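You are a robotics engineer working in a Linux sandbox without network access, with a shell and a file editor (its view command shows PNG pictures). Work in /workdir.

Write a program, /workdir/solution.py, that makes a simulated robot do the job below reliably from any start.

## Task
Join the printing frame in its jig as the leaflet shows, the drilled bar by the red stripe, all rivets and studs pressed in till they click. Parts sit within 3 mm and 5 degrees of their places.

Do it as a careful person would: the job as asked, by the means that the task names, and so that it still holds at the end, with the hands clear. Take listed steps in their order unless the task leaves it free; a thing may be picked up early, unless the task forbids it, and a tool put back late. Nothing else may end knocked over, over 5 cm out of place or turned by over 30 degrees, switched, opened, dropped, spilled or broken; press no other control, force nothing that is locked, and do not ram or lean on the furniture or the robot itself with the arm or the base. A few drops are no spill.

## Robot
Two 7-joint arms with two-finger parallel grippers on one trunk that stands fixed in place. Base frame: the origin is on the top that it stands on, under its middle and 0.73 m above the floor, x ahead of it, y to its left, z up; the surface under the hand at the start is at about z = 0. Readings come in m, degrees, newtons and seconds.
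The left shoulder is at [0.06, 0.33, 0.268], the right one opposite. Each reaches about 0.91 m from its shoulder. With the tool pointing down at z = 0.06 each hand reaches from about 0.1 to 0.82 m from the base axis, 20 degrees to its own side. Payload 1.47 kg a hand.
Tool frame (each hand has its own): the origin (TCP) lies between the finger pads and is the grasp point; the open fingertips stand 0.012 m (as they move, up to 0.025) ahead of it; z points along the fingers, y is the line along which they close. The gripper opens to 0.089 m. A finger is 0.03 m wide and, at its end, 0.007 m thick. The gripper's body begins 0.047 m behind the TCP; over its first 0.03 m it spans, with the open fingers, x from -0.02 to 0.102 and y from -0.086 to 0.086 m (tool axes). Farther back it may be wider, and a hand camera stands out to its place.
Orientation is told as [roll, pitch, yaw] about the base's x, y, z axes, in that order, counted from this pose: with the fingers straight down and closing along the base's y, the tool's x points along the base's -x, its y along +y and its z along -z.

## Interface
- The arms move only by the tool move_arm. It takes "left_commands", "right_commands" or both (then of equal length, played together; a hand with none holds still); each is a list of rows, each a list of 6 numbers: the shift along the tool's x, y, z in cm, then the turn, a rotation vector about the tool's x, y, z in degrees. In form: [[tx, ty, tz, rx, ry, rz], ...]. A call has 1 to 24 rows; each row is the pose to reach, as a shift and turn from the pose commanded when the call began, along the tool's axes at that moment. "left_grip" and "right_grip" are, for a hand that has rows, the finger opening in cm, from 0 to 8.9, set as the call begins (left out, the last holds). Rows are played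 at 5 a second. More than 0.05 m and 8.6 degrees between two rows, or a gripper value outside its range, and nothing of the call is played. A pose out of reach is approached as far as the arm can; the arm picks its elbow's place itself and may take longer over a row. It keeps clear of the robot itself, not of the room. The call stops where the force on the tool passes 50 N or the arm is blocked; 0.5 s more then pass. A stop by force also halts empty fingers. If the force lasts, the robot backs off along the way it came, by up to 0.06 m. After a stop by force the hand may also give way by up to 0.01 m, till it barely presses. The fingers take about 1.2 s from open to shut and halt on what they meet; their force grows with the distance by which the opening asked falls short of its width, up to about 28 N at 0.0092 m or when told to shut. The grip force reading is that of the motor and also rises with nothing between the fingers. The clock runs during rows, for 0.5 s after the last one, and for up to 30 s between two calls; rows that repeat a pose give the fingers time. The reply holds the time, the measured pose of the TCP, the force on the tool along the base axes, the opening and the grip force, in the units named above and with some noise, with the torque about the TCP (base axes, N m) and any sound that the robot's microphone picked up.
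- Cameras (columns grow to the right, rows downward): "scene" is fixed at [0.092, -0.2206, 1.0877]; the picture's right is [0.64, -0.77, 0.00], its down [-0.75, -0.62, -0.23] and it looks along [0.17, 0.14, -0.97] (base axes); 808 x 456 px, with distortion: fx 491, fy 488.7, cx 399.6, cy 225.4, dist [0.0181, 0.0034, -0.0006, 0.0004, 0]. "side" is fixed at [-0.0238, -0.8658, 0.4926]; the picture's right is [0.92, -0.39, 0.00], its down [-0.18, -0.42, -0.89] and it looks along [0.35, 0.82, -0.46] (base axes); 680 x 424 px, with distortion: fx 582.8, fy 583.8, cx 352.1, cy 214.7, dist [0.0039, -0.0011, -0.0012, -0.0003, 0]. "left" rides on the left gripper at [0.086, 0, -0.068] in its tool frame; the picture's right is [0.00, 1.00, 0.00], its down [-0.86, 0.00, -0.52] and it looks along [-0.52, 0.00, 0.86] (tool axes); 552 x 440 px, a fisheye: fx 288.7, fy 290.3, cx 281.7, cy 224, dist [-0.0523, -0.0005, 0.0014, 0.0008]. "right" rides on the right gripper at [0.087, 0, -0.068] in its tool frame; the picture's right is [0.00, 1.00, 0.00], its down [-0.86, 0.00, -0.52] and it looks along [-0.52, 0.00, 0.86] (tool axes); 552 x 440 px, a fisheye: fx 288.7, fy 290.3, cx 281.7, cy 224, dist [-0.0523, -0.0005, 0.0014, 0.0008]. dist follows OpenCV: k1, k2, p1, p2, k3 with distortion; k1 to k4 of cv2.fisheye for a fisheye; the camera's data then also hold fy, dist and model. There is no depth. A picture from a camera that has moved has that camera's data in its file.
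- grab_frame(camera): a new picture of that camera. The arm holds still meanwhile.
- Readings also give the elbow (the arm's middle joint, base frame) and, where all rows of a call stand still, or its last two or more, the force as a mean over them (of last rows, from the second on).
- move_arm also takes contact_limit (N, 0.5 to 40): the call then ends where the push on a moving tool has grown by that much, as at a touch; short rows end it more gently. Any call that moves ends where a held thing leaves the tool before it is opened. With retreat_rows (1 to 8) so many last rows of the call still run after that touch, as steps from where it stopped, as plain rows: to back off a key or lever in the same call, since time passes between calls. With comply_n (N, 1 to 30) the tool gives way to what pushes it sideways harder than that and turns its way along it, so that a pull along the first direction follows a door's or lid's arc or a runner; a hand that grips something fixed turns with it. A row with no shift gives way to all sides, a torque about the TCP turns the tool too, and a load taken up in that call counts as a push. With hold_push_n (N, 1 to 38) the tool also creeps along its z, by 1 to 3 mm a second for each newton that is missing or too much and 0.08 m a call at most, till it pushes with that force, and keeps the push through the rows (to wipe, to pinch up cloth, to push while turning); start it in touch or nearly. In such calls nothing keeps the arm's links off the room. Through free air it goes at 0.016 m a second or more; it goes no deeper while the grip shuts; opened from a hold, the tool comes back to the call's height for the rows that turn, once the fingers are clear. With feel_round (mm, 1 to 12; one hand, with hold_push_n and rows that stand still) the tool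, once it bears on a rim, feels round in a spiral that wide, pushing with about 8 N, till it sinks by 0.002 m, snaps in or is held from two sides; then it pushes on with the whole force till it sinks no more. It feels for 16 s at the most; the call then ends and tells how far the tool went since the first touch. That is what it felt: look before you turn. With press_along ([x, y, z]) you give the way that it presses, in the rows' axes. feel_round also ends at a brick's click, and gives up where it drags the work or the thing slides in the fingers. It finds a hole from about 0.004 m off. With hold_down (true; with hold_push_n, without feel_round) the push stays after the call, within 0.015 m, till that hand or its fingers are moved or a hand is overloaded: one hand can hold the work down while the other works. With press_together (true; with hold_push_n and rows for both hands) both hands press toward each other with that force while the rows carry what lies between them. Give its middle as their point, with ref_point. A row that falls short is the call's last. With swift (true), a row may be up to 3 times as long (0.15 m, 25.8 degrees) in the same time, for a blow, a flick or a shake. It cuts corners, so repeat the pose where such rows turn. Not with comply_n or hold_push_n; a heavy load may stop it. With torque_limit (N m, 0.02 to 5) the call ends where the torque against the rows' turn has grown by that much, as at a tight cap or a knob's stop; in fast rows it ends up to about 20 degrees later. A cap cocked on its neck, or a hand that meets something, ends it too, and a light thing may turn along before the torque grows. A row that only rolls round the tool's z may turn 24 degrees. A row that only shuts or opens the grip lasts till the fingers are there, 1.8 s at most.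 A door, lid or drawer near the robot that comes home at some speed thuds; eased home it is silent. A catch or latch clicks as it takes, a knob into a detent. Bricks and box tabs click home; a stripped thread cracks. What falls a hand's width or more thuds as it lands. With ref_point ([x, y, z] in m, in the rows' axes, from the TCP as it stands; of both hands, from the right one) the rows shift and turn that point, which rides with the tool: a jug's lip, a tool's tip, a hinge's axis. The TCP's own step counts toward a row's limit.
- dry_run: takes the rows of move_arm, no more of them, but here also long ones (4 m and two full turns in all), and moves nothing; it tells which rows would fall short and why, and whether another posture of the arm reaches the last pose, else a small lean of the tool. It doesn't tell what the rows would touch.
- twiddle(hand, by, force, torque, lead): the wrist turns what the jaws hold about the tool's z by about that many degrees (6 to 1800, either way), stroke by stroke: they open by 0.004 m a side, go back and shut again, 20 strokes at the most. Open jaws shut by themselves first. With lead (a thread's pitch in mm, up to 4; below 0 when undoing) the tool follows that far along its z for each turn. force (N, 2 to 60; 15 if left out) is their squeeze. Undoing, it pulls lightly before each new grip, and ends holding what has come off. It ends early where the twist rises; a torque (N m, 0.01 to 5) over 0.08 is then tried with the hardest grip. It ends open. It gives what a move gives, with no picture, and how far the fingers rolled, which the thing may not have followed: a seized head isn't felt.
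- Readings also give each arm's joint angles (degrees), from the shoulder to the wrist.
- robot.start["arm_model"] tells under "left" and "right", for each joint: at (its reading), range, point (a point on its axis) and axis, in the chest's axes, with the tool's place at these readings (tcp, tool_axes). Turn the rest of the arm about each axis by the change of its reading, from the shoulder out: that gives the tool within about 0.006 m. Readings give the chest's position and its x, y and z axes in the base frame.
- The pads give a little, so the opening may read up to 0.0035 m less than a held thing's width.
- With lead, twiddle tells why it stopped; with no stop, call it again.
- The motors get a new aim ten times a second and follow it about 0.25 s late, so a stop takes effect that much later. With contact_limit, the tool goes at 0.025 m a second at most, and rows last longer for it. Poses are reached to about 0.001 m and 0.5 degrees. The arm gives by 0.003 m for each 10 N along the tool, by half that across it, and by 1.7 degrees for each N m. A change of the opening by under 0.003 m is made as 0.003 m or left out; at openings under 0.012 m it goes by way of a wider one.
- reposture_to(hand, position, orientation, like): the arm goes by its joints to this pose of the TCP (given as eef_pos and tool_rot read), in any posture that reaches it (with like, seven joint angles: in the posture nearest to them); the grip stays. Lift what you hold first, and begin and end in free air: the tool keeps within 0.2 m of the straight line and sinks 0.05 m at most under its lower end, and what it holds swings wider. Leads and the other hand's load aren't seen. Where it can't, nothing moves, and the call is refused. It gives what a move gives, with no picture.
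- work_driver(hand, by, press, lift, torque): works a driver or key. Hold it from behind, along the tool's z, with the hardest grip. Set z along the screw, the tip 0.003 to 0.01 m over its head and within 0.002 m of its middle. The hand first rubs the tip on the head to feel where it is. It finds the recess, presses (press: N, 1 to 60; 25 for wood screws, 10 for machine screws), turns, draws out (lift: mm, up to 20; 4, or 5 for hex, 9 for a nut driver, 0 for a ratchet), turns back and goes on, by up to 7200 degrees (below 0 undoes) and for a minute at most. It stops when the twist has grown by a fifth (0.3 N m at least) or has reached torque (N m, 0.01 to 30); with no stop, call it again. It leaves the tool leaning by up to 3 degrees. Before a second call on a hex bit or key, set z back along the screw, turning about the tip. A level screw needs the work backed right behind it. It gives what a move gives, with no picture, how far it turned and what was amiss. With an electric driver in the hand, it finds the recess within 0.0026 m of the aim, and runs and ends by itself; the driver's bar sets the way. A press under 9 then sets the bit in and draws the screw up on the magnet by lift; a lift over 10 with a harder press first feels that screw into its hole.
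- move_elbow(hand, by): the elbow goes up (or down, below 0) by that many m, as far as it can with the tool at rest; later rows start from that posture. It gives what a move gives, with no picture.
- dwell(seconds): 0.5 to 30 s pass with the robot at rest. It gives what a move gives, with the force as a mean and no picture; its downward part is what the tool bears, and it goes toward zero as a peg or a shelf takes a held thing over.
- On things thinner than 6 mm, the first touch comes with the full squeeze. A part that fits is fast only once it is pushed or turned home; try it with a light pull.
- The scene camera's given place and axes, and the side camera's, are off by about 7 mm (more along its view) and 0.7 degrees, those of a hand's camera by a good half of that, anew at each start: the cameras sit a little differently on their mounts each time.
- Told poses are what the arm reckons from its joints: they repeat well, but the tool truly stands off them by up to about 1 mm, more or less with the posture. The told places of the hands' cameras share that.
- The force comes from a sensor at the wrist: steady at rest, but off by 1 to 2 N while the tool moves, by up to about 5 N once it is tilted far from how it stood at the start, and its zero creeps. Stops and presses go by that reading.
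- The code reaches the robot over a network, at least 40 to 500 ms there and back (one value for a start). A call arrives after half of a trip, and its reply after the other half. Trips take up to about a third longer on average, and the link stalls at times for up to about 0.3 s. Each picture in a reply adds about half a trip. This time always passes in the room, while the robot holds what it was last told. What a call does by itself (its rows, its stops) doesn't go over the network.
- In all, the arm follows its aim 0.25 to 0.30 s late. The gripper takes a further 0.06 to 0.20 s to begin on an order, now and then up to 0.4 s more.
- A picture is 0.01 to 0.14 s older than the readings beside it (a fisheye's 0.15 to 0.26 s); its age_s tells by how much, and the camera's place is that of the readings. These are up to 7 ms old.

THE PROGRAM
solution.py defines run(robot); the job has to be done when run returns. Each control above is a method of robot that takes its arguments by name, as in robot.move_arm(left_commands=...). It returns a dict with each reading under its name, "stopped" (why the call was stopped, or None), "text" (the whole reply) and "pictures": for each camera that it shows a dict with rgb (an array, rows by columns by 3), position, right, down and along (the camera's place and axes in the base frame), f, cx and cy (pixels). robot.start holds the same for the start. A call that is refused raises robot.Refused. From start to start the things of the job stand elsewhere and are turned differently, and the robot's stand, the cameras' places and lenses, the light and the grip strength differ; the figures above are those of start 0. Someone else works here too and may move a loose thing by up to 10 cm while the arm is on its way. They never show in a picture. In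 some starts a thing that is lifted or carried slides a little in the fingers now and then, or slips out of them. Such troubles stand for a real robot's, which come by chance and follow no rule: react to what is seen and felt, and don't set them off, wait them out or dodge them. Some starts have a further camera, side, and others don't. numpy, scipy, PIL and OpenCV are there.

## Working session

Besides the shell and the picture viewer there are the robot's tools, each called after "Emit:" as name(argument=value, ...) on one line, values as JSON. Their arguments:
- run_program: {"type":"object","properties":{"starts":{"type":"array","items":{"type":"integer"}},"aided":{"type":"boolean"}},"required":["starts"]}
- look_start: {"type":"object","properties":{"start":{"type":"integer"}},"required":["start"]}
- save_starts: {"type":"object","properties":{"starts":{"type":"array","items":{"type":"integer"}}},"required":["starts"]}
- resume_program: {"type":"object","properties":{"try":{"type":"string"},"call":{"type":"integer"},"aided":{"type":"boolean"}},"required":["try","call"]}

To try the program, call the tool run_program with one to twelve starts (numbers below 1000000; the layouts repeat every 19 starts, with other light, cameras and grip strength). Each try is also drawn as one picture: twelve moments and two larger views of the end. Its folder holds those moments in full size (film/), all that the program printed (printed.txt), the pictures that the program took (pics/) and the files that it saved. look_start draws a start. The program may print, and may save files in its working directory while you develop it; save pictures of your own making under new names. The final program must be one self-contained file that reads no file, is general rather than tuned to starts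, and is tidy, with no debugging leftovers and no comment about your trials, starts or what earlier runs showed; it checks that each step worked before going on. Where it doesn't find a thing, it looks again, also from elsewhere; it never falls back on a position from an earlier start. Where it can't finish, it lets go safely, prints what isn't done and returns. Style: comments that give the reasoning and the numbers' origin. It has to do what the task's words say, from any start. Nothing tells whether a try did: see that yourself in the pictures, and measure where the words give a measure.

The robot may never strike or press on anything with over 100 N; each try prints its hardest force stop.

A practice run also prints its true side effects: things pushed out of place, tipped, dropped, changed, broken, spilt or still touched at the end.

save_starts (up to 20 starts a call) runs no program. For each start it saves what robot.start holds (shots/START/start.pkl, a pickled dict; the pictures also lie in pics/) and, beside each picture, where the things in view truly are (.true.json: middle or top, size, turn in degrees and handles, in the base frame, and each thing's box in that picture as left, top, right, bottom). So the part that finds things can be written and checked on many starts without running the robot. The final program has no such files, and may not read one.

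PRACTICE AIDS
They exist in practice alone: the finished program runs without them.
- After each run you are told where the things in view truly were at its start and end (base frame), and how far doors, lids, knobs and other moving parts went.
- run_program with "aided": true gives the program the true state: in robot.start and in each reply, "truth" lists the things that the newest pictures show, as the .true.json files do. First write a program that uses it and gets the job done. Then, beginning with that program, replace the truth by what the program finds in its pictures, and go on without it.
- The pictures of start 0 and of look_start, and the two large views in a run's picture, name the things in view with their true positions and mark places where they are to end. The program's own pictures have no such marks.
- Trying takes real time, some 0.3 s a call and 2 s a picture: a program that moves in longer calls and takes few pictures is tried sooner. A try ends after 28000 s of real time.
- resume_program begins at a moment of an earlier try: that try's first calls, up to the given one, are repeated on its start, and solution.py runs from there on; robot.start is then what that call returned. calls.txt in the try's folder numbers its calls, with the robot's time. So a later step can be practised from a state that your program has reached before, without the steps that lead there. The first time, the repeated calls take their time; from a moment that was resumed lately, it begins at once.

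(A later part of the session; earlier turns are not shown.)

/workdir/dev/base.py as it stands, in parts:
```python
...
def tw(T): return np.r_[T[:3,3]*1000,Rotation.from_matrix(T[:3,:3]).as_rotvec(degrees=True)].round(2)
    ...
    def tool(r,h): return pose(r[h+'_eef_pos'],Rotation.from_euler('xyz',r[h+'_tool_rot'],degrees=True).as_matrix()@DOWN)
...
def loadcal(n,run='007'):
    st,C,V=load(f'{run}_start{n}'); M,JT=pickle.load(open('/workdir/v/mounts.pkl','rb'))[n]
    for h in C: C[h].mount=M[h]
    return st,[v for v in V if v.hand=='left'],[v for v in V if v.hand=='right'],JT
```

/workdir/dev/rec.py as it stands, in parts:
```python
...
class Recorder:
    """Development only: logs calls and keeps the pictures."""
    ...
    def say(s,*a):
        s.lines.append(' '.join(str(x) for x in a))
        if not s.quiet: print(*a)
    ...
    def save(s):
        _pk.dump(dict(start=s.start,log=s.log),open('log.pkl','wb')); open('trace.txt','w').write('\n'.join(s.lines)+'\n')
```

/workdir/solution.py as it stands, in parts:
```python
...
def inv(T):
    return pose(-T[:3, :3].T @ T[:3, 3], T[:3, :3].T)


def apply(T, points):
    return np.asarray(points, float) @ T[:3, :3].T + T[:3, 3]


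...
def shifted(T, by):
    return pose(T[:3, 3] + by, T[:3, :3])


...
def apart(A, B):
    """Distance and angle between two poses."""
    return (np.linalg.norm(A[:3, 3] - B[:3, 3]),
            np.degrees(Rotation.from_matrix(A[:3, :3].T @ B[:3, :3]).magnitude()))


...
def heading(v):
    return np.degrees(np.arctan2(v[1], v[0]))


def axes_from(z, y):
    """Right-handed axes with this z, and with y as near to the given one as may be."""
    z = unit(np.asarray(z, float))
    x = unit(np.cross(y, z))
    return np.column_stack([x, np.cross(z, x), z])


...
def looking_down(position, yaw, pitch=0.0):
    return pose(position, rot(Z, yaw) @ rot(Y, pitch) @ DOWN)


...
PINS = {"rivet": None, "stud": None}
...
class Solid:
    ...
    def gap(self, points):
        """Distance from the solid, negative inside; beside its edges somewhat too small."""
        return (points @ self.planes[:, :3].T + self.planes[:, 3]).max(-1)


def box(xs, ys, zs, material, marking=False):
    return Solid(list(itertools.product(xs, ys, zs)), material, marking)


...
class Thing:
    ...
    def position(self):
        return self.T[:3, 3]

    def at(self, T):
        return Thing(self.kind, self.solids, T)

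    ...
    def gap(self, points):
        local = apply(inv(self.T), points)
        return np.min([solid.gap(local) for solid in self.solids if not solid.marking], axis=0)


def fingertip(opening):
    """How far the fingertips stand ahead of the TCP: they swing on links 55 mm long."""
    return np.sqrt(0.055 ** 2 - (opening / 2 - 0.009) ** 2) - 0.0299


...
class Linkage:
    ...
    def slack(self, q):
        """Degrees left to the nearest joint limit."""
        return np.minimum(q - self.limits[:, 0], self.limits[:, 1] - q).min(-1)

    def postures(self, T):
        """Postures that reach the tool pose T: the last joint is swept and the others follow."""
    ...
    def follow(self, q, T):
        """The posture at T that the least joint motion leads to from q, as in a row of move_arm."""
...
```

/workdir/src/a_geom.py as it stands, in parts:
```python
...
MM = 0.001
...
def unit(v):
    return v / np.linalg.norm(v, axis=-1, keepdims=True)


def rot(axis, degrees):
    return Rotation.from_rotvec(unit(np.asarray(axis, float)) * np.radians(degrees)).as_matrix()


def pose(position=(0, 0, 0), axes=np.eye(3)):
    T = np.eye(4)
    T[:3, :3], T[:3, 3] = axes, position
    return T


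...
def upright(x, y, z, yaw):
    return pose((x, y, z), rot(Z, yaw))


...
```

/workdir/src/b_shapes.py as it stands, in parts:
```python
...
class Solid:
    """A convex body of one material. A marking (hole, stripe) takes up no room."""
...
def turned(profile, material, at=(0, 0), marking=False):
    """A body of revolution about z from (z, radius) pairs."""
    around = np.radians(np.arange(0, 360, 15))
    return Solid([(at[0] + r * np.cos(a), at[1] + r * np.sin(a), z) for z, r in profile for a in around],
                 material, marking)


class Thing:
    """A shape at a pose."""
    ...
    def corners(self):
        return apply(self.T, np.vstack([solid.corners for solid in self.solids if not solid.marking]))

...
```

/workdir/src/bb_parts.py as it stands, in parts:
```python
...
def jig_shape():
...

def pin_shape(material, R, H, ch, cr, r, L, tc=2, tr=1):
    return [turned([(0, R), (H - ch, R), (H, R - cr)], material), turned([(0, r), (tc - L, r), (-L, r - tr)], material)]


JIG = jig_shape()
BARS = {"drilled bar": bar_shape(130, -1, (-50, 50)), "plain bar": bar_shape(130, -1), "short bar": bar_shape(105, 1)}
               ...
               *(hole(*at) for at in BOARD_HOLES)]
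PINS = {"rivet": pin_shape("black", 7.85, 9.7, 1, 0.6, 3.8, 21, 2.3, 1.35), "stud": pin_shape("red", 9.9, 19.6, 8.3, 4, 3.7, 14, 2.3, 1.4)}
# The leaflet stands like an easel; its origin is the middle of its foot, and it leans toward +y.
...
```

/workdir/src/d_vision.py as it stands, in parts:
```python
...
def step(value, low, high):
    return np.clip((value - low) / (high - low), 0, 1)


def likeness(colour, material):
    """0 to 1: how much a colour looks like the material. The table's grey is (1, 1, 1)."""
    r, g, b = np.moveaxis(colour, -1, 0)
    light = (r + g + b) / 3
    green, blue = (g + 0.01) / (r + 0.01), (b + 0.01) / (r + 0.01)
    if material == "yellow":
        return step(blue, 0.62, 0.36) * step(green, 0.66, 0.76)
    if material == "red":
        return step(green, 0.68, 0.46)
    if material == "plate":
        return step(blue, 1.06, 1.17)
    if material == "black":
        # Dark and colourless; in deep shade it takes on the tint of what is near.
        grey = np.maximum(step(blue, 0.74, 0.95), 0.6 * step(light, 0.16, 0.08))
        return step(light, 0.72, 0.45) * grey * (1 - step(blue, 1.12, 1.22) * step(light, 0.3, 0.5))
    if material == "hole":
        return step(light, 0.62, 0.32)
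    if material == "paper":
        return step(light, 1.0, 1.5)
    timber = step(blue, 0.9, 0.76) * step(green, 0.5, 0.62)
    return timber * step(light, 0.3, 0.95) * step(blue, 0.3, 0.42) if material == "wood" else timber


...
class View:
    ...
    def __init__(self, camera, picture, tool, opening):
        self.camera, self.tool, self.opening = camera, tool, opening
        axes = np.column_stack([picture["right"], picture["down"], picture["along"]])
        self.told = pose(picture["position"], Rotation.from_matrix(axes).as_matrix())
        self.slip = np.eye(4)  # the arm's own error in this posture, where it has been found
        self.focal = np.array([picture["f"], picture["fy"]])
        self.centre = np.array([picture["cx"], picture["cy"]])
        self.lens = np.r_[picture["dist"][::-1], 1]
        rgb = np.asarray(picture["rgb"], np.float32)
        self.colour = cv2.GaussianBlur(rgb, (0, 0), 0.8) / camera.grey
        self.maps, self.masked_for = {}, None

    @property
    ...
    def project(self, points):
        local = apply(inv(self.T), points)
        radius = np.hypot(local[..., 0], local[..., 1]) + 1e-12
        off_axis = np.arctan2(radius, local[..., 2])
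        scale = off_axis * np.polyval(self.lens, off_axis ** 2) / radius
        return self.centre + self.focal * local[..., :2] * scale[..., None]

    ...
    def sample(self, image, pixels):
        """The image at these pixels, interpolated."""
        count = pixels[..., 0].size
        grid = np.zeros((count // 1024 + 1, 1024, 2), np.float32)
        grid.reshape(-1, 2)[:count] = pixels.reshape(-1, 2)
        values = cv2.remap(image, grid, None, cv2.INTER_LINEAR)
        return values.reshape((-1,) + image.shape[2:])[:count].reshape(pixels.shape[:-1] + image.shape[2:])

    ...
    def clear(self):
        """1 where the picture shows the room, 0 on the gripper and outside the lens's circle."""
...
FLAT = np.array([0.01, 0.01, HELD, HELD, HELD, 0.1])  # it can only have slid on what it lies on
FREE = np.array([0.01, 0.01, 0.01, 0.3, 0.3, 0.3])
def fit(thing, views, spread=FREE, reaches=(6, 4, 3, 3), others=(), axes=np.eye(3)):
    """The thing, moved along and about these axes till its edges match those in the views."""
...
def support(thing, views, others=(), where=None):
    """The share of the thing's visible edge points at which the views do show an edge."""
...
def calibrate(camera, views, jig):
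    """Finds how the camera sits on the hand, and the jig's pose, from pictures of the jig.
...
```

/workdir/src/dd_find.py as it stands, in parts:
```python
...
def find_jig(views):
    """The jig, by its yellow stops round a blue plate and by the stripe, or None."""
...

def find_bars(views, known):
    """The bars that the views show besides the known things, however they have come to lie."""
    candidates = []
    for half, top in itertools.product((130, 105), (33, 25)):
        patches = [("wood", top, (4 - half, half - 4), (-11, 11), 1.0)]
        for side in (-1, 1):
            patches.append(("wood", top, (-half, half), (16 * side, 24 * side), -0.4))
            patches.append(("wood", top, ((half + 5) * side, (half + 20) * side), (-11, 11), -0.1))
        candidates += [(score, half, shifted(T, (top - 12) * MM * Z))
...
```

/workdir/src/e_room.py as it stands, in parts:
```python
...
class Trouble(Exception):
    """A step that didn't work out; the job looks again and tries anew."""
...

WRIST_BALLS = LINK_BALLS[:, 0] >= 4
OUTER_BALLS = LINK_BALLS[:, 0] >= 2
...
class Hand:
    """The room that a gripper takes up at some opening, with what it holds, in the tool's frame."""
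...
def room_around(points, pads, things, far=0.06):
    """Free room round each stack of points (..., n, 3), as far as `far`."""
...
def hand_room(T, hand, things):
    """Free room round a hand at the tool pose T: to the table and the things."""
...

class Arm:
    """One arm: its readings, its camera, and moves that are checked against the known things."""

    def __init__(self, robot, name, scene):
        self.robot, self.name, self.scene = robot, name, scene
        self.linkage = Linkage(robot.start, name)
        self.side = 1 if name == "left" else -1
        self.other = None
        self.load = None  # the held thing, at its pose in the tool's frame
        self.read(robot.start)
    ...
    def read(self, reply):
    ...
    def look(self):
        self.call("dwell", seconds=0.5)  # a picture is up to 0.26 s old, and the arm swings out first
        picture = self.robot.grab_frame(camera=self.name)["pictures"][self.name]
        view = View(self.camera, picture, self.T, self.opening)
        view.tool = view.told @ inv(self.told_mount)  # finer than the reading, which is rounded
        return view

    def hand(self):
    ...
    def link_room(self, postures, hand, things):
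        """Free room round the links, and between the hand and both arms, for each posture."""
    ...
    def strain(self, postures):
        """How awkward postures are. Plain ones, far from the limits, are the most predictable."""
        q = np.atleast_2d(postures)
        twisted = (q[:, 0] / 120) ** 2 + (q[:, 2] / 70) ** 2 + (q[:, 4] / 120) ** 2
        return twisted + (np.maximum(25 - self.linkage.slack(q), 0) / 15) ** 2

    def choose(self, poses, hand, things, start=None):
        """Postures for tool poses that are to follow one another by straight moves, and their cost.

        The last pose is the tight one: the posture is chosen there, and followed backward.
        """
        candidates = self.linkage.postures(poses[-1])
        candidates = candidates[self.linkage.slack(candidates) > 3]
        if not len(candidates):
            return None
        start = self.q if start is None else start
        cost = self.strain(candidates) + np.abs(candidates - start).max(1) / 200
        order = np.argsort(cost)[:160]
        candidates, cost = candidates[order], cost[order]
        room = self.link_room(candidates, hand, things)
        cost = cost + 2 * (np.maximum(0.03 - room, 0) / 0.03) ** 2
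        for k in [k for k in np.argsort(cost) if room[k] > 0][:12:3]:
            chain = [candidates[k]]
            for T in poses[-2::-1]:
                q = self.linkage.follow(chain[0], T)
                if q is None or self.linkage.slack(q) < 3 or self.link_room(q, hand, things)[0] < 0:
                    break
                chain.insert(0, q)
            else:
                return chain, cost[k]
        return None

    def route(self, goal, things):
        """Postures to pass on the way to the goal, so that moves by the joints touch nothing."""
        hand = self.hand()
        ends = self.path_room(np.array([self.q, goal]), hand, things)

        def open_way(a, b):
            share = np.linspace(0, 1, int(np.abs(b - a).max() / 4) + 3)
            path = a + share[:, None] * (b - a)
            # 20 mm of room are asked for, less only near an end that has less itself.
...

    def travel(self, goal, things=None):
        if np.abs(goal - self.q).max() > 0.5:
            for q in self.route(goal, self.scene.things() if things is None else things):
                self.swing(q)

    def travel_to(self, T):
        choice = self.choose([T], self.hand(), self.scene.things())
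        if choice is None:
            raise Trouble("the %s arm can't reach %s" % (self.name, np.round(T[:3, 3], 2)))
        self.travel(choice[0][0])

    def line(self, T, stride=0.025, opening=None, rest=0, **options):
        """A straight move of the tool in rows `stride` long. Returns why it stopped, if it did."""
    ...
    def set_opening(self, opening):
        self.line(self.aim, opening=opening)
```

View /workdir/start0/pics/000_scene.png

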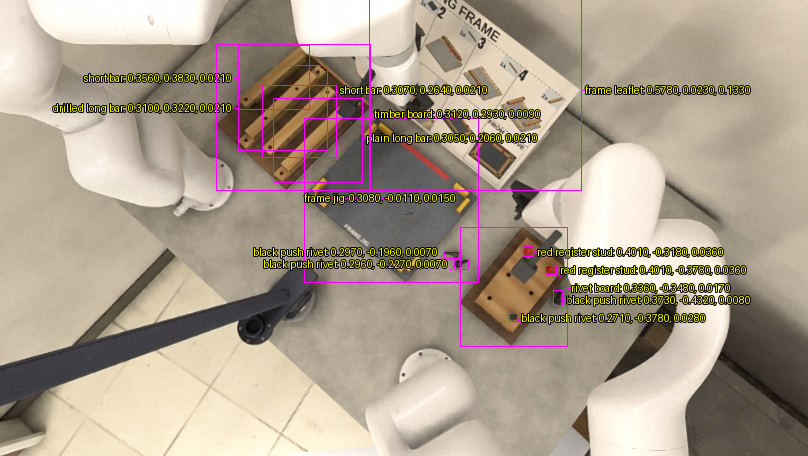

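View /workdir/start0/pics/000_side.png

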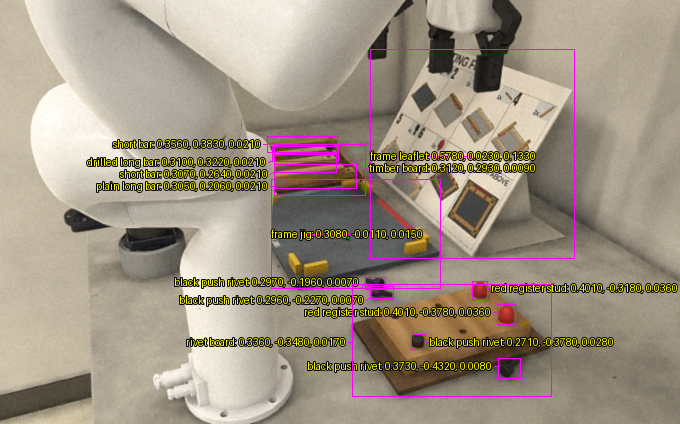

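```bash
cd /workdir; python - <<'E'
import re
s=open('src/bb_parts.py').read()
a=s.index('def pin_shape'); b=s.index('JIG = jig_shape()')
s=s[:a]+'''def pin_shape(material, head, length):
    """A rivet or stud: its origin lies under the head, and its shank points along -z."""
    return [turned(head, material), turned([(0, 3.8), (2.3 - length, 3.8), (-length, 2.45)], material)]


'''+s[b:]
a=s.index('PINS = {')
s=s[:a]+'''PINS = {"rivet": pin_shape("black", [(0, 7.85), (8.7, 7.85), (9.7, 7.25)], 21),
        "stud": pin_shape("red", [(0, 9.9), (11.3, 9.9), (19.6, 5.9)], 14)}
HEAD_MIDDLE = 5 * MM
# The leaflet stands like an easel; its origin is the middle of its foot, and it leans toward +y.
LEAFLET = [Solid([(x, y, z) for x in (-210, 210) for y, z in ((0, 0), (138, 265), (192, 0))], "paper")]
'''
open('src/bb_parts.py','w').write(s)
s=open('src/d_vision.py').read()
s=s.replace('''    if material == "paper":
        return step(light, 1.0, 1.5)
''','')
open('src/d_vision.py','w').write(s)
s=open('src/dd_find.py').read()
s=s.replace('''def find_bars(''','''def find_leaflet(views):
    """The leaflet, which faces the robot from the back of the table, or None.

    Its paper is lighter or darker than the table, as the light falls. So the search goes by the
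    step in brightness across its four edges, which has one sign along an edge.
    """
    foot, top = LEAFLET[0].corners[:2]
    across, up = np.array([-2 * foot[0], 0, 0]), top - foot
    share = np.linspace(0.05, 0.95, 10)[:, None]
    edges = np.array([foot + share * across, top + share * across, foot + share * up, foot + across + share * up])
    inward = 4 * MM * unit(np.array([up, -up, across, -across]))[:, None]
    images = [np.log(view.colour.mean(2) + 0.1) for view in views]

    def best(xs, ys, yaws):
        places = np.array(list(itertools.product(xs, ys, [0])))
        scores = np.zeros((len(yaws), len(places)))
        for k, yaw in enumerate(yaws):
            points = places[:, None, None, None] + np.array([edges + inward, edges - inward]) @ rot(Z, yaw).T
            for view, image in zip(views, images):
                pixels = view.project(points)
                light, seen = view.sample(image, pixels), view.sample(view.clear(), pixels).min(1)
                scores[k] += np.abs((seen * np.clip((light[:, 0] - light[:, 1]) / 0.1, -1, 1)).sum(2)).sum(1)
        k, i = np.unravel_index(scores.argmax(), scores.shape)
        return scores[k, i], *places[i, :2], yaws[k]

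    _, x, y, yaw = best(np.arange(0.42, 0.62, 0.006), np.arange(-0.2, 0.15, 0.008), np.arange(-110, -69, 2))
    fine = np.arange(-4, 5)
    score, x, y, yaw = best(x + 2 * MM * fine, y + 2 * MM * fine, yaw + 0.5 * fine)
    if DEBUG: print('leaflet', score, x, y, yaw)
    return Thing("leaflet", LEAFLET, upright(x, y, 0, yaw)) if score > 10 * len(views) else None


def find_bars(''')
open('src/dd_find.py','w').write(s)
E
cat > dev/t10.py <<'E'
exec(open('/workdir/dev/base.py').read())
DEBUG=True
print(LEAFLET[0].corners)
for n in (12,15,9,17):
    st,L,R,JT=loadcal(n); t=[t for t in st['truth'] if 'leaflet' in t['name']][0]
    T=upright(*t['centre'][:2],0,t['yaw'])@pose((0,-0.096,0)); print(n,tw(T))
    for V in (L[:5],R[:5],L[:2]):
        t0=time.time(); find_leaflet(V); print('   %.1f'%(time.time()-t0))
E
python dev/t10.py
```

```text
[[-0.21   0.     0.   ]
 [-0.21   0.138  0.265]
 [-0.21   0.192  0.   ]
 [ 0.21   0.     0.   ]
 [ 0.21   0.138  0.265]
 [ 0.21   0.192  0.   ]]
12 [498.53   5.03   0.    -0.    -0.   -96.  ]
leaflet 65.99862289428711 0.5 0.0040000000000001736 -96.0
   0.8
leaflet 58.94746494293213 0.49400000000000005 0.006000000000000174 -96.5
   0.8
leaflet 30.97047233581543 0.502 0.008000000000000174 -96.5
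   0.3
15 [483.06  26.35   0.    -0.    -0.   -92.  ]
leaflet 65.51213073730469 0.48400000000000004 0.022000000000000186 -91.0
   0.7
leaflet 58.203474044799805 0.48600000000000004 0.02600000000000019 -92.0
   0.7
leaflet 35.953125 0.48400000000000004 0.024000000000000188 -91.5
   0.3
9 [541.53  41.03   0.    -0.    -0.   -96.  ]
leaflet 58.71711730957031 0.544 0.0400000000000002 -95.5
   0.8
leaflet 58.94376611709595 0.544 0.042000000000000204 -96.0
   0.8
leaflet 31.60346221923828 0.546 0.0400000000000002 -95.0
   0.3
17 [494.53  10.97   0.     0.     0.   -84.  ]
leaflet 64.74870300292969 0.48800000000000004 0.010000000000000174 -84.5
   0.7
leaflet 53.84015655517578 0.49600000000000005 0.012000000000000174 -85.0
   0.7
leaflet 36.0 0.49600000000000005 0.01200000000000018 -84.0
   0.3
```

```bash
cd /workdir; python - <<'E'
s=open('src/e_room.py').read()
a=s.index('    def choose(self'); b=s.index('    def route(self')
s=s[:a]+'''    def choose(self, poses, hand, things, start=None):
        """Cost and postures for tool poses that are to follow one another by straight moves, or None.

        The last pose is the tight one: the posture is chosen there, and followed backward.
        """
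        candidates = self.linkage.postures(poses[-1])
        candidates = candidates[self.linkage.slack(candidates) > 3]
        if not len(candidates):
            return None
        # A roll of the wrist is a harmless move and counts little.
        way = np.abs(candidates - (self.q if start is None else start)) * [1, 1, 1, 1, 1, 1, 0.25]
        cost = self.strain(candidates) + way.max(1) / 120
        order = np.argsort(cost)[:120:2]
        candidates, cost = candidates[order], cost[order]
        room = self.link_room(candidates, hand, things)
        cost = cost + 2 * (np.maximum(0.03 - room, 0) / 0.03) ** 2
        for k in [k for k in np.argsort(cost) if room[k] > 0][:8:2]:
            chain = [candidates[k]]
            for T in poses[-2::-1]:
                q = self.linkage.follow(chain[0], T)
                if q is None or self.linkage.slack(q) < 3 or self.link_room(q, hand, things)[0] < 0:
                    break
                chain.insert(0, q)
            else:
                return cost[k], chain
        return None

'''+s[b:]
s=s.replace('''            for q in self.route(goal, self.scene.things() if things is None else things):
''','''            for q in self.route(goal, [CLUTTER, *self.scene.things()]):
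''').replace('def travel(self, goal, things=None):','def travel(self, goal):').replace('self.travel(choice[0][0])','self.travel(choice[1][0])')
s=s.replace('''WRIST_BALLS = ''','''# Long moves stay above whatever lies on the table, seen or not.
CLUTTER = Thing("clutter", [box((130, 740), (-700, 540), (0, 45), "room")], np.eye(4))

WRIST_BALLS = ''',1)
s+='''
    def feel(self, T, stride=1.2 * MM, limit=3):
        """A slow straight move that ends at a light touch. Returns whether there was one."""
        return bool(self.line(T, stride, contact_limit=limit))

    def move(self, T):
        """A straight move through free air."""
        stopped = self.line(T)
        if stopped:
            raise Trouble("the %s arm was stopped: %s" % (self.name, stopped))

    # -- looking

    def facing(self, target, yaw, pitch, distance):
        """The tool pose that puts a point 8 degrees above the picture's middle, clear of the fingers."""
        R = looking_down(target, yaw, pitch)[:3, :3]
        ray = R @ self.told_mount[:3, :3] @ rot(X, 8) @ Z
        return pose(target - distance * ray - R @ self.told_mount[:3, 3], R)

    def inspect(self, target, distance, pitches, turn=0):
        """Pictures of a point, one for each pitch of the tool, from sides as far apart as is handy."""
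        views, taken, hand, things = [], [], self.hand(), self.scene.things()
        large = [thing for thing in things if thing.gap(target) > 2 * MM]
        for pitch in pitches:
            options = []
            for yaw, farther in itertools.product(np.arange(turn, turn + 360, 30), (1, 1.3)):
                T = self.facing(target, yaw, pitch, distance * farther)
                if hand_room(T, hand, [CLUTTER, *things]) < 0.015:
                    continue
                sight = target + np.linspace(0, 0.7, 40)[:, None] * (apply(T, self.told_mount[:3, 3]) - target)
                alike = sum(np.exp(-(((yaw - other + 180) % 360 - 180) / 55) ** 2) for other in taken)
                options.append((4 * alike + 3 * (farther - 1) + 3 * (room_around(sight, 0, large) < 0), yaw, T))
            best = cheapest((cost, (yaw, T), lambda T=T: self.choose([T], hand, things)) for cost, yaw, T in options)
            if best:
                (yaw, _), chain = best
                self.travel(chain[0])
                taken.append(yaw)
                views.append(self.look())
        if not views:
            raise Trouble("the %s arm can't look at %s" % (self.name, np.round(target, 2)))
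        return views
'''
s=s.replace('''class Arm:
''','''def cheapest(options):
    """The best of some options (cost, label, planner), as (label, plan), or None.

    A planner gives None or (further cost, plan). It is slow, so it is asked only while its option
    could still win.
    """
    best, least = None, np.inf
    for cost, label, planner in sorted(options, key=lambda option: option[0]):
        if cost + 0.3 > least:
            break
        plan = planner()
        if plan and cost + plan[0] < least:
            best, least = (label, plan[1]), cost + plan[0]
    return best


class Arm:
''')
open('src/e_room.py','w').write(s)
E
cat > src/f_scene.py <<'E'


# ---------------------------------------------------------------------------
# What is where
# ---------------------------------------------------------------------------

def seat(x, y, z, yaw=0):
    return upright(x * MM, y * MM, z * MM, yaw)


# The leaflet's steps in their order: the kind of part, and its place in the jig's frame.
STEPS = {
    "drilled long bar": ("drilled bar", seat(0, 92, 24)),
    "plain long bar": ("plain bar", seat(0, -92, 24)),
    "first short bar": ("short bar", seat(117, 0, 24, 90)),
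    "second short bar": ("short bar", seat(-117, 0, 24, 90)),
    "first rivet": ("rivet", seat(117, 92, 36)),
    "second rivet": ("rivet", seat(-117, -92, 36)),
    "third rivet": ("rivet", seat(-117, 92, 36)),
    "fourth rivet": ("rivet", seat(117, -92, 36)),
    "first stud": ("stud", seat(50, 92, 36)),
    "second stud": ("stud", seat(-50, 92, 36))}

# Till the leaflet has been seen, the arms keep out of all the room that it could take up.
BACK_OF_TABLE = Thing("leaflet", [Solid([(x, y, z) for x, z in ((450, 0), (590, 270), (740, 270), (740, 0))
                                         for y in (-380, 300)], "paper")], np.eye(4))


class Scene:
    """The things that have been found, in the base frame."""

    def __init__(self):
        self.jig = self.board = None
        self.leaflet = BACK_OF_TABLE
        self.loose = []  # parts that lie about
        self.built = {}  # parts in the jig, by their step

    def things(self, but=None):
        everything = [self.jig, self.board, self.leaflet, *self.built.values(), *self.loose]
        return [thing for thing in everything if thing is not None and thing is not but]

    def place(self, name):
        return self.jig.T @ STEPS[name][1]

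    def move_jig(self, T):
        change = T @ inv(self.jig.T)
        self.jig = self.jig.at(T)
        self.built = {name: part.at(change @ part.T) for name, part in self.built.items()}

    def missing(self, kind):
        """How many parts of this kind are still needed and haven't been found."""
        needed = sum(STEPS[name][0] == kind for name in STEPS if name not in self.built)
        return needed - sum(part.kind == kind for part in self.loose)

    def replace(self, old, new):
        self.loose = [part for part in self.loose if part is not old] + ([] if new is None else [new])
        return new
E
cat > src/g_job.py <<'E'


# ---------------------------------------------------------------------------
# The job
# ---------------------------------------------------------------------------

# Seen from close by, the jig may seem off by the arm's own error as well.
SEEN_CLOSE = np.array([3 * MM, 3 * MM, 1.5 * MM, 0.006, 0.006, 0.02])
BAR_IN_HAND = np.array([4 * MM, 0.3 * MM, 3 * MM, 0.005, 0.08, 0.005])


def half_length(bar):
    return np.abs(bar.solids[1].corners[:, 0]).max()


def bar_offset(bar, place):
    """Distance and angle of a bar from a place; it may lie either way round."""
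    return min((apart(bar.T, place @ upright(0, 0, 0, yaw)) for yaw in (0, 180)), key=lambda off: off[1])


class Job:
    def __init__(self, robot):
        self.robot, self.scene = robot, Scene()
        self.left, self.right = (Arm(robot, name, self.scene) for name in ("left", "right"))
        self.left.other, self.right.other = self.right, self.left

    def park(self, arm):
        """Takes a hand up and out to its own side, out of the other's way."""
        hand, things = arm.hand(), self.scene.things()
        poses = [looking_down((0.33, 0.44 * arm.side, 0.26), yaw * arm.side) for yaw in (60, 120, 180)]
        best = cheapest((0, T, lambda T=T: arm.choose([T], hand, things)) for T in poses)
        if best:
            arm.travel(best[1][0])

    def use(self, arm):
        if arm.other.side * arm.other.T[1, 3] < 0.4 or arm.other.T[2, 3] < 0.2:
            self.park(arm.other)
        return arm

    # -- finding

    def get_bearings(self, arm):
        """Finds the jig, and learns from it how this arm's camera sits."""
        scene = self.scene
        self.use(arm)
        for y in (0, -0.2, 0.2):
            if scene.jig is None:
                scene.jig = find_jig(arm.inspect(np.array([0.33, y, 0]), 0.38, [20]))
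        if scene.jig is None:
            raise Trouble("the jig isn't to be seen")
        views = arm.inspect(scene.jig.position, 0.31, (20, -15, 20, 0, 20))
        jig = find_jig(views)
        if jig is None:
            scene.jig = None
            raise Trouble("the jig isn't where it was")
        calibrate(arm.camera, views, jig)
        scene.move_jig(jig.T)
        if scene.leaflet is BACK_OF_TABLE:
            scene.leaflet = find_leaflet(views) or BACK_OF_TABLE
        return views

    def survey_bars(self):
        scene, arm = self.scene, self.use(self.left)
        views = arm.inspect(np.array([0.32, 0.28, 0.02]), 0.35, (20, 10, 20))
        scene.loose = [part for part in scene.loose if part.kind not in BARS]
        scene.loose += find_bars(views, scene.things())

    def sight_jig(self, view):
        """The jig's pose as the arm has to take it in the posture of this view."""
        scene = self.scene
        jig = fit(scene.jig, [view], SEEN_CLOSE, (8, 5, 3, 3), scene.things(but=scene.jig) + view.held)
        note('jig', tw(inv(scene.jig.T) @ jig.T), 'support %.2f' % support(jig, [view], scene.things(but=scene.jig) + view.held))
        if support(jig, [view], scene.things(but=scene.jig) + view.held) < 0.4:
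            raise Trouble("the jig isn't where it was")
        return jig.T

    # -- bars

    def bar_grips(self, bar):
        """Ways to take a bar from above by its sides: (cost, tool pose, the bar in the tool's frame)."""
        along = bar.T[:3, 0]
        up = unit(Z - (Z @ along) * along)
        # A bar that leans on something rolls square as the fingers shut.
        faces = [bar.T[:3, :3] @ rot(X, roll) for roll in (0, 90, 180, 270)]
        roll = int(np.argmax([axes[:, 2] @ up for axes in faces])) * 90
        level = pose(bar.position, np.column_stack([along, np.cross(up, along), up]) @ rot(X, -roll))
        # The camera sees 95 mm along the bar on its own side, so the grip is that near to an end.
        usual = half_length(bar) - 92 * MM
        for end, offset, pitch in itertools.product((1, -1), (usual, 0, -0.035, 0.055), (0, 12, -12, 24, -24)):
            R = axes_from(-up, np.cross(-up, end * along)) @ rot(Y, pitch)
            tip = bar.position + end * offset * along
            # The fingers cover the upper 16 mm, and stay above the 9 mm of the timber board.
            tip[2] = max(tip[2] - 4 * MM, 12 * MM) + 15 * MM * abs(R[2, 0])
            T = pose(tip - fingertip(0.026) * R[:, 2], R)
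            yield abs(pitch) / 12 + (offset != usual) * 1.5, T, bar.at(inv(T) @ level)

    def plan_reach(self, arm, T, opening, things, lift, start=None):
        """Cost and postures for coming down to a tool pose with the fingers at this opening, or None."""
        hand = Hand(opening)
        room = min(hand_room(shifted(T, share * lift * Z), hand, things) for share in (0, 0.25, 0.6))
        choice = room > 0.5 * MM and arm.choose([shifted(T, lift * Z), T], hand, things, start)
        return (choice[0] + 2 * max(1 - room / (6 * MM), 0) ** 2, choice[1]) if choice else None

    def plan_set_bar(self, arm, load, place, start=None):
        """Cost, and which way round and in what postures a held bar goes to its place."""
        plans = []
        for yaw in (0, 180):
            T = place @ upright(0, 0, 0, yaw) @ inv(load.T)
            plan = self.plan_reach(arm, T, 0.038, self.scene.things(), 0.07, start)
            if plan:
                plans.append((plan[0], (yaw, plan[1])))
        return min(plans, key=lambda plan: plan[0], default=None)

    def pick_bar(self, name):
        scene, arm = self.scene, self.use(self.left)

        def planner(bar, T, load, opening):
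            pick = self.plan_reach(arm, T, opening, scene.things(but=bar), 0.075)
            onward = pick and self.plan_set_bar(arm, load, scene.place(name), pick[1][0])
            return onward and (pick[0] + onward[0], pick[1])

        best = cheapest((cost + extra, (bar, T, load, opening), lambda grip=(bar, T, load, opening): planner(*grip))
                        for bar in scene.loose if bar.kind == STEPS[name][0]
                        for cost, T, load in self.bar_grips(bar) for opening, extra in ((0.044, 0), (0.035, 0.7)))
        if not best:
            raise Trouble("there is no way to take the %s" % name)
        (bar, T, load, opening), chain = best
        arm.set_opening(opening)
        arm.travel(chain[0])
        view, others = arm.look(), scene.things(but=bar)
        seen = fit(bar, [view], FREE * [0.5, 0.5, 0.1, 0.05, 0.05, 0.1], (10, 6, 4, 3), others)
        note('bar', tw(inv(bar.T) @ seen.T), 'support %.2f' % support(seen, [view], others))
        if support(seen, [view], others) < 0.5:
            raise Trouble("the %s isn't where it was" % name)
        T = upright(*seen.position[:2], 0, heading(seen.T[:3, 0])) @ inv(upright(*bar.position[:2], 0, heading(bar.T[:3, 0]))) @ T
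        arm.move(shifted(T, 0.03 * Z))
        if arm.feel(T, 2.5 * MM, 4):
            raise Trouble("the fingers met something on their way to the %s" % name)
        arm.set_opening(0)
        if not 0.02 < arm.opening < 0.029:
            raise Trouble("the fingers missed the %s" % name)
        scene.replace(bar, None)
        arm.load = load
        arm.move(shifted(T, 0.075 * Z))
        return arm

    def sight_bar(self, arm, view):
        """Measures how the bar sits in the fingers."""
        others = self.scene.things()
        bar = fit(view.held[0], [view], BAR_IN_HAND, (14, 8, 5, 3, 3), others, view.tool[:3, :3])
        load = bar.at(inv(view.tool) @ bar.T)
        note('in hand', tw(load.T @ inv(arm.load.T)), 'support %.2f' % support(bar, [view], others))
        if support(bar, [view], others) < 0.4:
            raise Trouble("the bar has shifted in the fingers")
        arm.load, view.held = load, [bar]

    def set_bar(self, arm, name):
        scene = self.scene
        plan = self.plan_set_bar(arm, arm.load, scene.place(name))
        if not plan:
            raise Trouble("there is no way to put in the %s" % name)
        yaw, chain = plan[1]
        arm.travel(chain[0])
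        local = STEPS[name][1] @ upright(0, 0, 0, yaw)
        local = shifted(local, 0.4 * MM * unit(local[:3, 3] * [1, 1, 0]))
        T = scene.jig.T @ local @ inv(arm.load.T)
        for attempt in range(5):
            arm.move(shifted(T, 0.03 * Z))
            view = arm.look()
            self.sight_bar(arm, view)
            jig = self.sight_jig(view)
            T = jig @ local @ inv(arm.load.T)
            arm.move(shifted(T, 0.025 * Z))
            arm.feel(shifted(T, -3.5 * MM * Z))
            note('down', tw(inv(jig @ local) @ arm.T @ arm.load.T))
            if (arm.T @ arm.load.T)[2, 3] < (jig @ local)[2, 3] + 2.5 * MM:
                break
        else:
            raise Trouble("the %s doesn't go down into its place" % name)
        bar, arm.load = arm.load.at(scene.jig.T @ local), None
        arm.set_opening(0.038)
        arm.move(shifted(T, 0.07 * Z))
        scene.built[name] = bar
        view = arm.look()
        jig = self.sight_jig(view)
        bar = fit(bar.at(jig @ local), [view], FLAT * 0.3, (6, 4, 3), scene.things(but=bar))
        note('built', tw(inv(jig @ STEPS[name][1] @ upright(0, 0, 0, yaw)) @ bar.T), 'support %.2f' % support(bar, [view], scene.things(but=scene.built[name])))
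        scene.built[name] = bar.at(scene.jig.T @ inv(jig) @ bar.T)
E
python - <<'E'
s=open('/workdir/src/e_room.py').read()
s=s.replace('''  # finer than the reading, which is rounded
''','''  # finer than the reading, which is rounded
        view.held = [self.load.at(view.tool @ self.load.T)] if self.load else []
''')
open('/workdir/src/e_room.py','w').write(s)
s=open('/workdir/src/d_vision.py').read()
s=s.replace('''        self.maps, self.masked_for = {}, None
''','''        self.held = []  # what the fingers held
        self.maps, self.masked_for = {}, None
''')
open('/workdir/src/d_vision.py','w').write(s)
s=open('/workdir/dev/rec.py').read()
s+='''

def tw(T): return np.r_[T[:3,3]*1000,Rotation.from_matrix(T[:3,:3]).as_rotvec(degrees=True)].round(1).tolist()
def note(*a): REC.say('  #',*a); print('#',REC.n,*a)
def checkpoint(job,tag):
    st=dict(scene={k:(v if k not in('loose','built') and v is None else None) for k,v in vars(job.scene).items()})
    pk=lambda t: None if t is None else (t.kind,t.T) if t is not BACK_OF_TABLE else 'back'
    sc=job.scene
    st=dict(jig=pk(sc.jig),board=pk(sc.board),leaflet=pk(sc.leaflet),loose=[pk(t) for t in sc.loose],built={k:pk(t) for k,t in sc.built.items()},
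        arms={a.name:dict(mount=a.camera.mount,grey=a.camera.grey,aim=a.aim,load=pk(a.load),told_mount=a.told_mount) for a in (job.left,job.right)})
    _pk.dump(st,open('ck_%d.pkl'%REC.n,'wb')); note('checkpoint',tag)
def restore(job,path):
    st=_pk.load(open(path,'rb')); S={**BARS,**PINS,'jig':JIG,'board':RIVET_BOARD,'leaflet':LEAFLET}
    up=lambda t: None if t is None else BACK_OF_TABLE if t=='back' else Thing(t[0],S[t[0]],t[1])
    sc=job.scene; sc.jig,sc.board,sc.leaflet=up(st['jig']),up(st['board']),up(st['leaflet']); sc.loose=[up(t) for t in st['loose']]; sc.built={k:up(t) for k,t in st['built'].items()}
    for a in (job.left,job.right):
        d=st['arms'][a.name]; a.camera.mount,a.camera.grey,a.aim,a.load,a.told_mount=d['mount'],d['grey'],d['aim'],up(d['load']),d['told_mount']
def run(robot):
    global REC
    REC=Recorder(robot,True)
    try: go(REC)
    finally: REC.save()
'''
open('/workdir/dev/rec.py','w').write(s)
E
cat > dev/e5.py <<'E'
def go(robot):
    job=Job(robot)
    job.get_bearings(job.left); job.survey_bars()
    note([(t.kind,tw(t.T)) for t in job.scene.things()])
    checkpoint(job,'surveyed')
    for name in list(STEPS)[:4]:
        note('==',name)
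        arm=job.pick_bar(name); job.set_bar(arm,name); checkpoint(job,name)
    job.get_bearings(job.right); checkpoint(job,'right')
E
cat > dev/mk.sh <<'E'
cd /workdir; cat src/[a-y]*.py dev/rec.py dev/$1.py > solution.py; python -m pyflakes solution.py 2>/dev/null | grep -v "imported but"; python -c "import ast;ast.parse(open('solution.py').read())"
E
sh dev/mk.sh e5
```

```text
(no output)
```

Emit:
run_program(starts=[0])

```text
start 0: the program crashed; ended at 182 s after 100 calls; force stops 0; side effects: fr short0 is still touched; picture: runs/008_start0/film.png
truly, at the start (base frame, m): frame jig middle [0.308, -0.011, 0.015], turned -90.0 degrees; short bar middle [0.356, 0.383, 0.021], turned 176.0 degrees; drilled long bar middle [0.31, 0.322, 0.021], turned -2.0 degrees; short bar middle [0.307, 0.264, 0.021], turned -2.0 degrees; plain long bar middle [0.305, 0.206, 0.021], turned -2.0 degrees; black push rivet middle [0.296, -0.227, 0.007], turned 63.0 degrees; black push rivet middle [0.271, -0.378, 0.028], turned -90.0 degrees; black push rivet middle [0.297, -0.196, 0.007], turned 35.0 degrees; black push rivet middle [0.373, -0.432, 0.008], turned -67.0 degrees; red register stud middle [0.401, -0.318, 0.036], turned -90.0 degrees; red register stud middle [0.401, -0.378, 0.036], turned -90.0 degrees; frame leaflet middle [0.578, 0.023, 0.133], turned -91.0 degrees; rivet board middle [0.336, -0.348, 0.017], turned -90.0 degrees; timber board middle [0.312, 0.293, 0.009], turned -92.0 degrees
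truly, at the end (base frame, m): frame jig middle [0.308, -0.011, 0.015], turned -90.0 degrees; short bar middle [0.308, -0.127, 0.047], turned -180.0 degrees; drilled long bar middle [0.399, -0.01, 0.024], turned 90.0 degrees; short bar middle [0.307, 0.264, 0.021], turned -2.0 degrees; plain long bar middle [0.216, -0.01, 0.024], turned 90.0 degrees; black push rivet middle [0.296, -0.227, 0.007], turned 63.0 degrees; black push rivet middle [0.271, -0.378, 0.028], turned -90.0 degrees; black push rivet middle [0.297, -0.196, 0.007], turned 35.0 degrees; black push rivet middle [0.373, -0.432, 0.008], turned -67.0 degrees; red register stud middle [0.401, -0.318, 0.036], turned -90.0 degrees; red register stud middle [0.401, -0.378, 0.036], turned -90.0 degrees; rivet board middle [0.336, -0.348, 0.017], turned -90.0 degrees; frame leaflet middle [0.578, 0.023, 0.133], turned -91.0 degrees; timber board middle [0.312, 0.293, 0.009], turned -92.0 degrees
21.7, -0.3, 0.0, 177.6]), ('short bar', [356.7, 383.6, 22.0, 1.0, -1.1, 175.8]), ('plain bar', [396.4, 204.1, 25.4, -0.7, -2.0, -1.8])]
# 28 checkpoint surveyed
# 28 == drilled long bar
# 32 bar [-0.2, -0.6, -0.1, -0.0, -0.1, -0.0] support 0.94
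# 40 in hand [-0.7, -0.0, 0.6, 0.2, -0.3, -0.2] support 0.77
# 40 jig [-0.9, -0.7, -0.2, 0.3, 0.0, -0.1] support 0.67
# 42 down [0.2, -0.1, -0.4, -0.1, -0.0, -0.0]
# 46 jig [-0.8, -0.8, -0.2, 0.1, -0.0, -0.1] support 0.78
# 46 built [-0.7, -0.3, 0.0, -0.0, -0.0, -0.2] support 0.88
# 46 checkpoint drilled long bar
# 46 == plain long bar
# 50 bar [-0.2, -0.4, -0.1, -0.2, -0.1, -0.1] support 0.89
# 58 in hand [0.1, -0.1, 0.7, 0.0, -0.5, 0.0] support 0.84
# 58 jig [-0.4, -0.4, 1.1, 0.3, 0.3, -0.0] support 0.78
# 60 down [0.9, 0.1, -0.8, -0.3, -0.3, -0.1]
# 64 jig [-0.7, -0.6, 0.4, 0.1, 0.0, 0.0] support 0.82
# 64 built [-0.6, -0.4, -0.0, 0.0, -0.0, -0.3] support 0.85
# 64 checkpoint plain long bar
# 64 == first short bar
# 68 bar [0.1, -1.2, -0.7, 0.1, 0.9, -0.3] support 0.90
# 78 in hand [-0.1, 0.0, 1.0, 0.0, -0.1, 0.0] support 0.53
# 78 jig [-0.7, 0.3, 0.1, -0.1, -0.3, 0.0] support 0.88
# 80 down [0.0, 0.2, 10.4, -0.2, 0.1, -0.0]
# 83 in hand [0.0, -0.0, 0.0, -0.0, 0.0, 0.0] support 0.52
# 83 jig [-0.6, 0.3, -0.3, 0.0, -0.2, 0.1] support 0.87
# 85 down [-0.6, 0.5, 11.0, 0.1, -0.1, -0.1]
# 88 in hand [-0.0, -0.0, -0.1, -0.0, 0.1, 0.0] support 0.53
# 88 jig [-0.7, 0.3, -0.0, -0.1, -0.3, 0.0] support 0.87
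# 90 down [0.3, -0.8, 22.6, 0.1, 0.1, -0.0]
# 93 in hand [-0.1, 0.0, 0.0, 0.0, -0.0, -0.0] support 0.54
# 93 jig [-0.6, 0.5, -0.2, -0.1, -0.2, 0.0] support 0.82
# 95 down [-0.1, 0.9, 10.7, -0.0, 0.0, 0.2]
# 98 in hand [-0.0, -0.0, 0.1, -0.0, 0.2, 0.0] support 0.54
# 98 jig [-0.8, 0.4, -0.3, -0.0, -0.2, 0.0] support 0.89
# 100 down [0.2, -0.3, 22.6, -0.1, 0.3, 0.2]
Traceback (most recent call last):
  File "solution.py", line 1530, in run
    try: go(REC)
         ~~^^^^^
  File "solution.py", line 1539, in go
    arm=job.pick_bar(name); job.set_bar(arm,name); checkpoint(job,name)
                            ~~~~~~~~~~~^^^^^^^^^^
  File "solution.py", line 1470, in set_bar
    raise Trouble("the %s doesn't go down into its place" % name)
<run_path>.Trouble: the first short bar doesn't go down into its place
```

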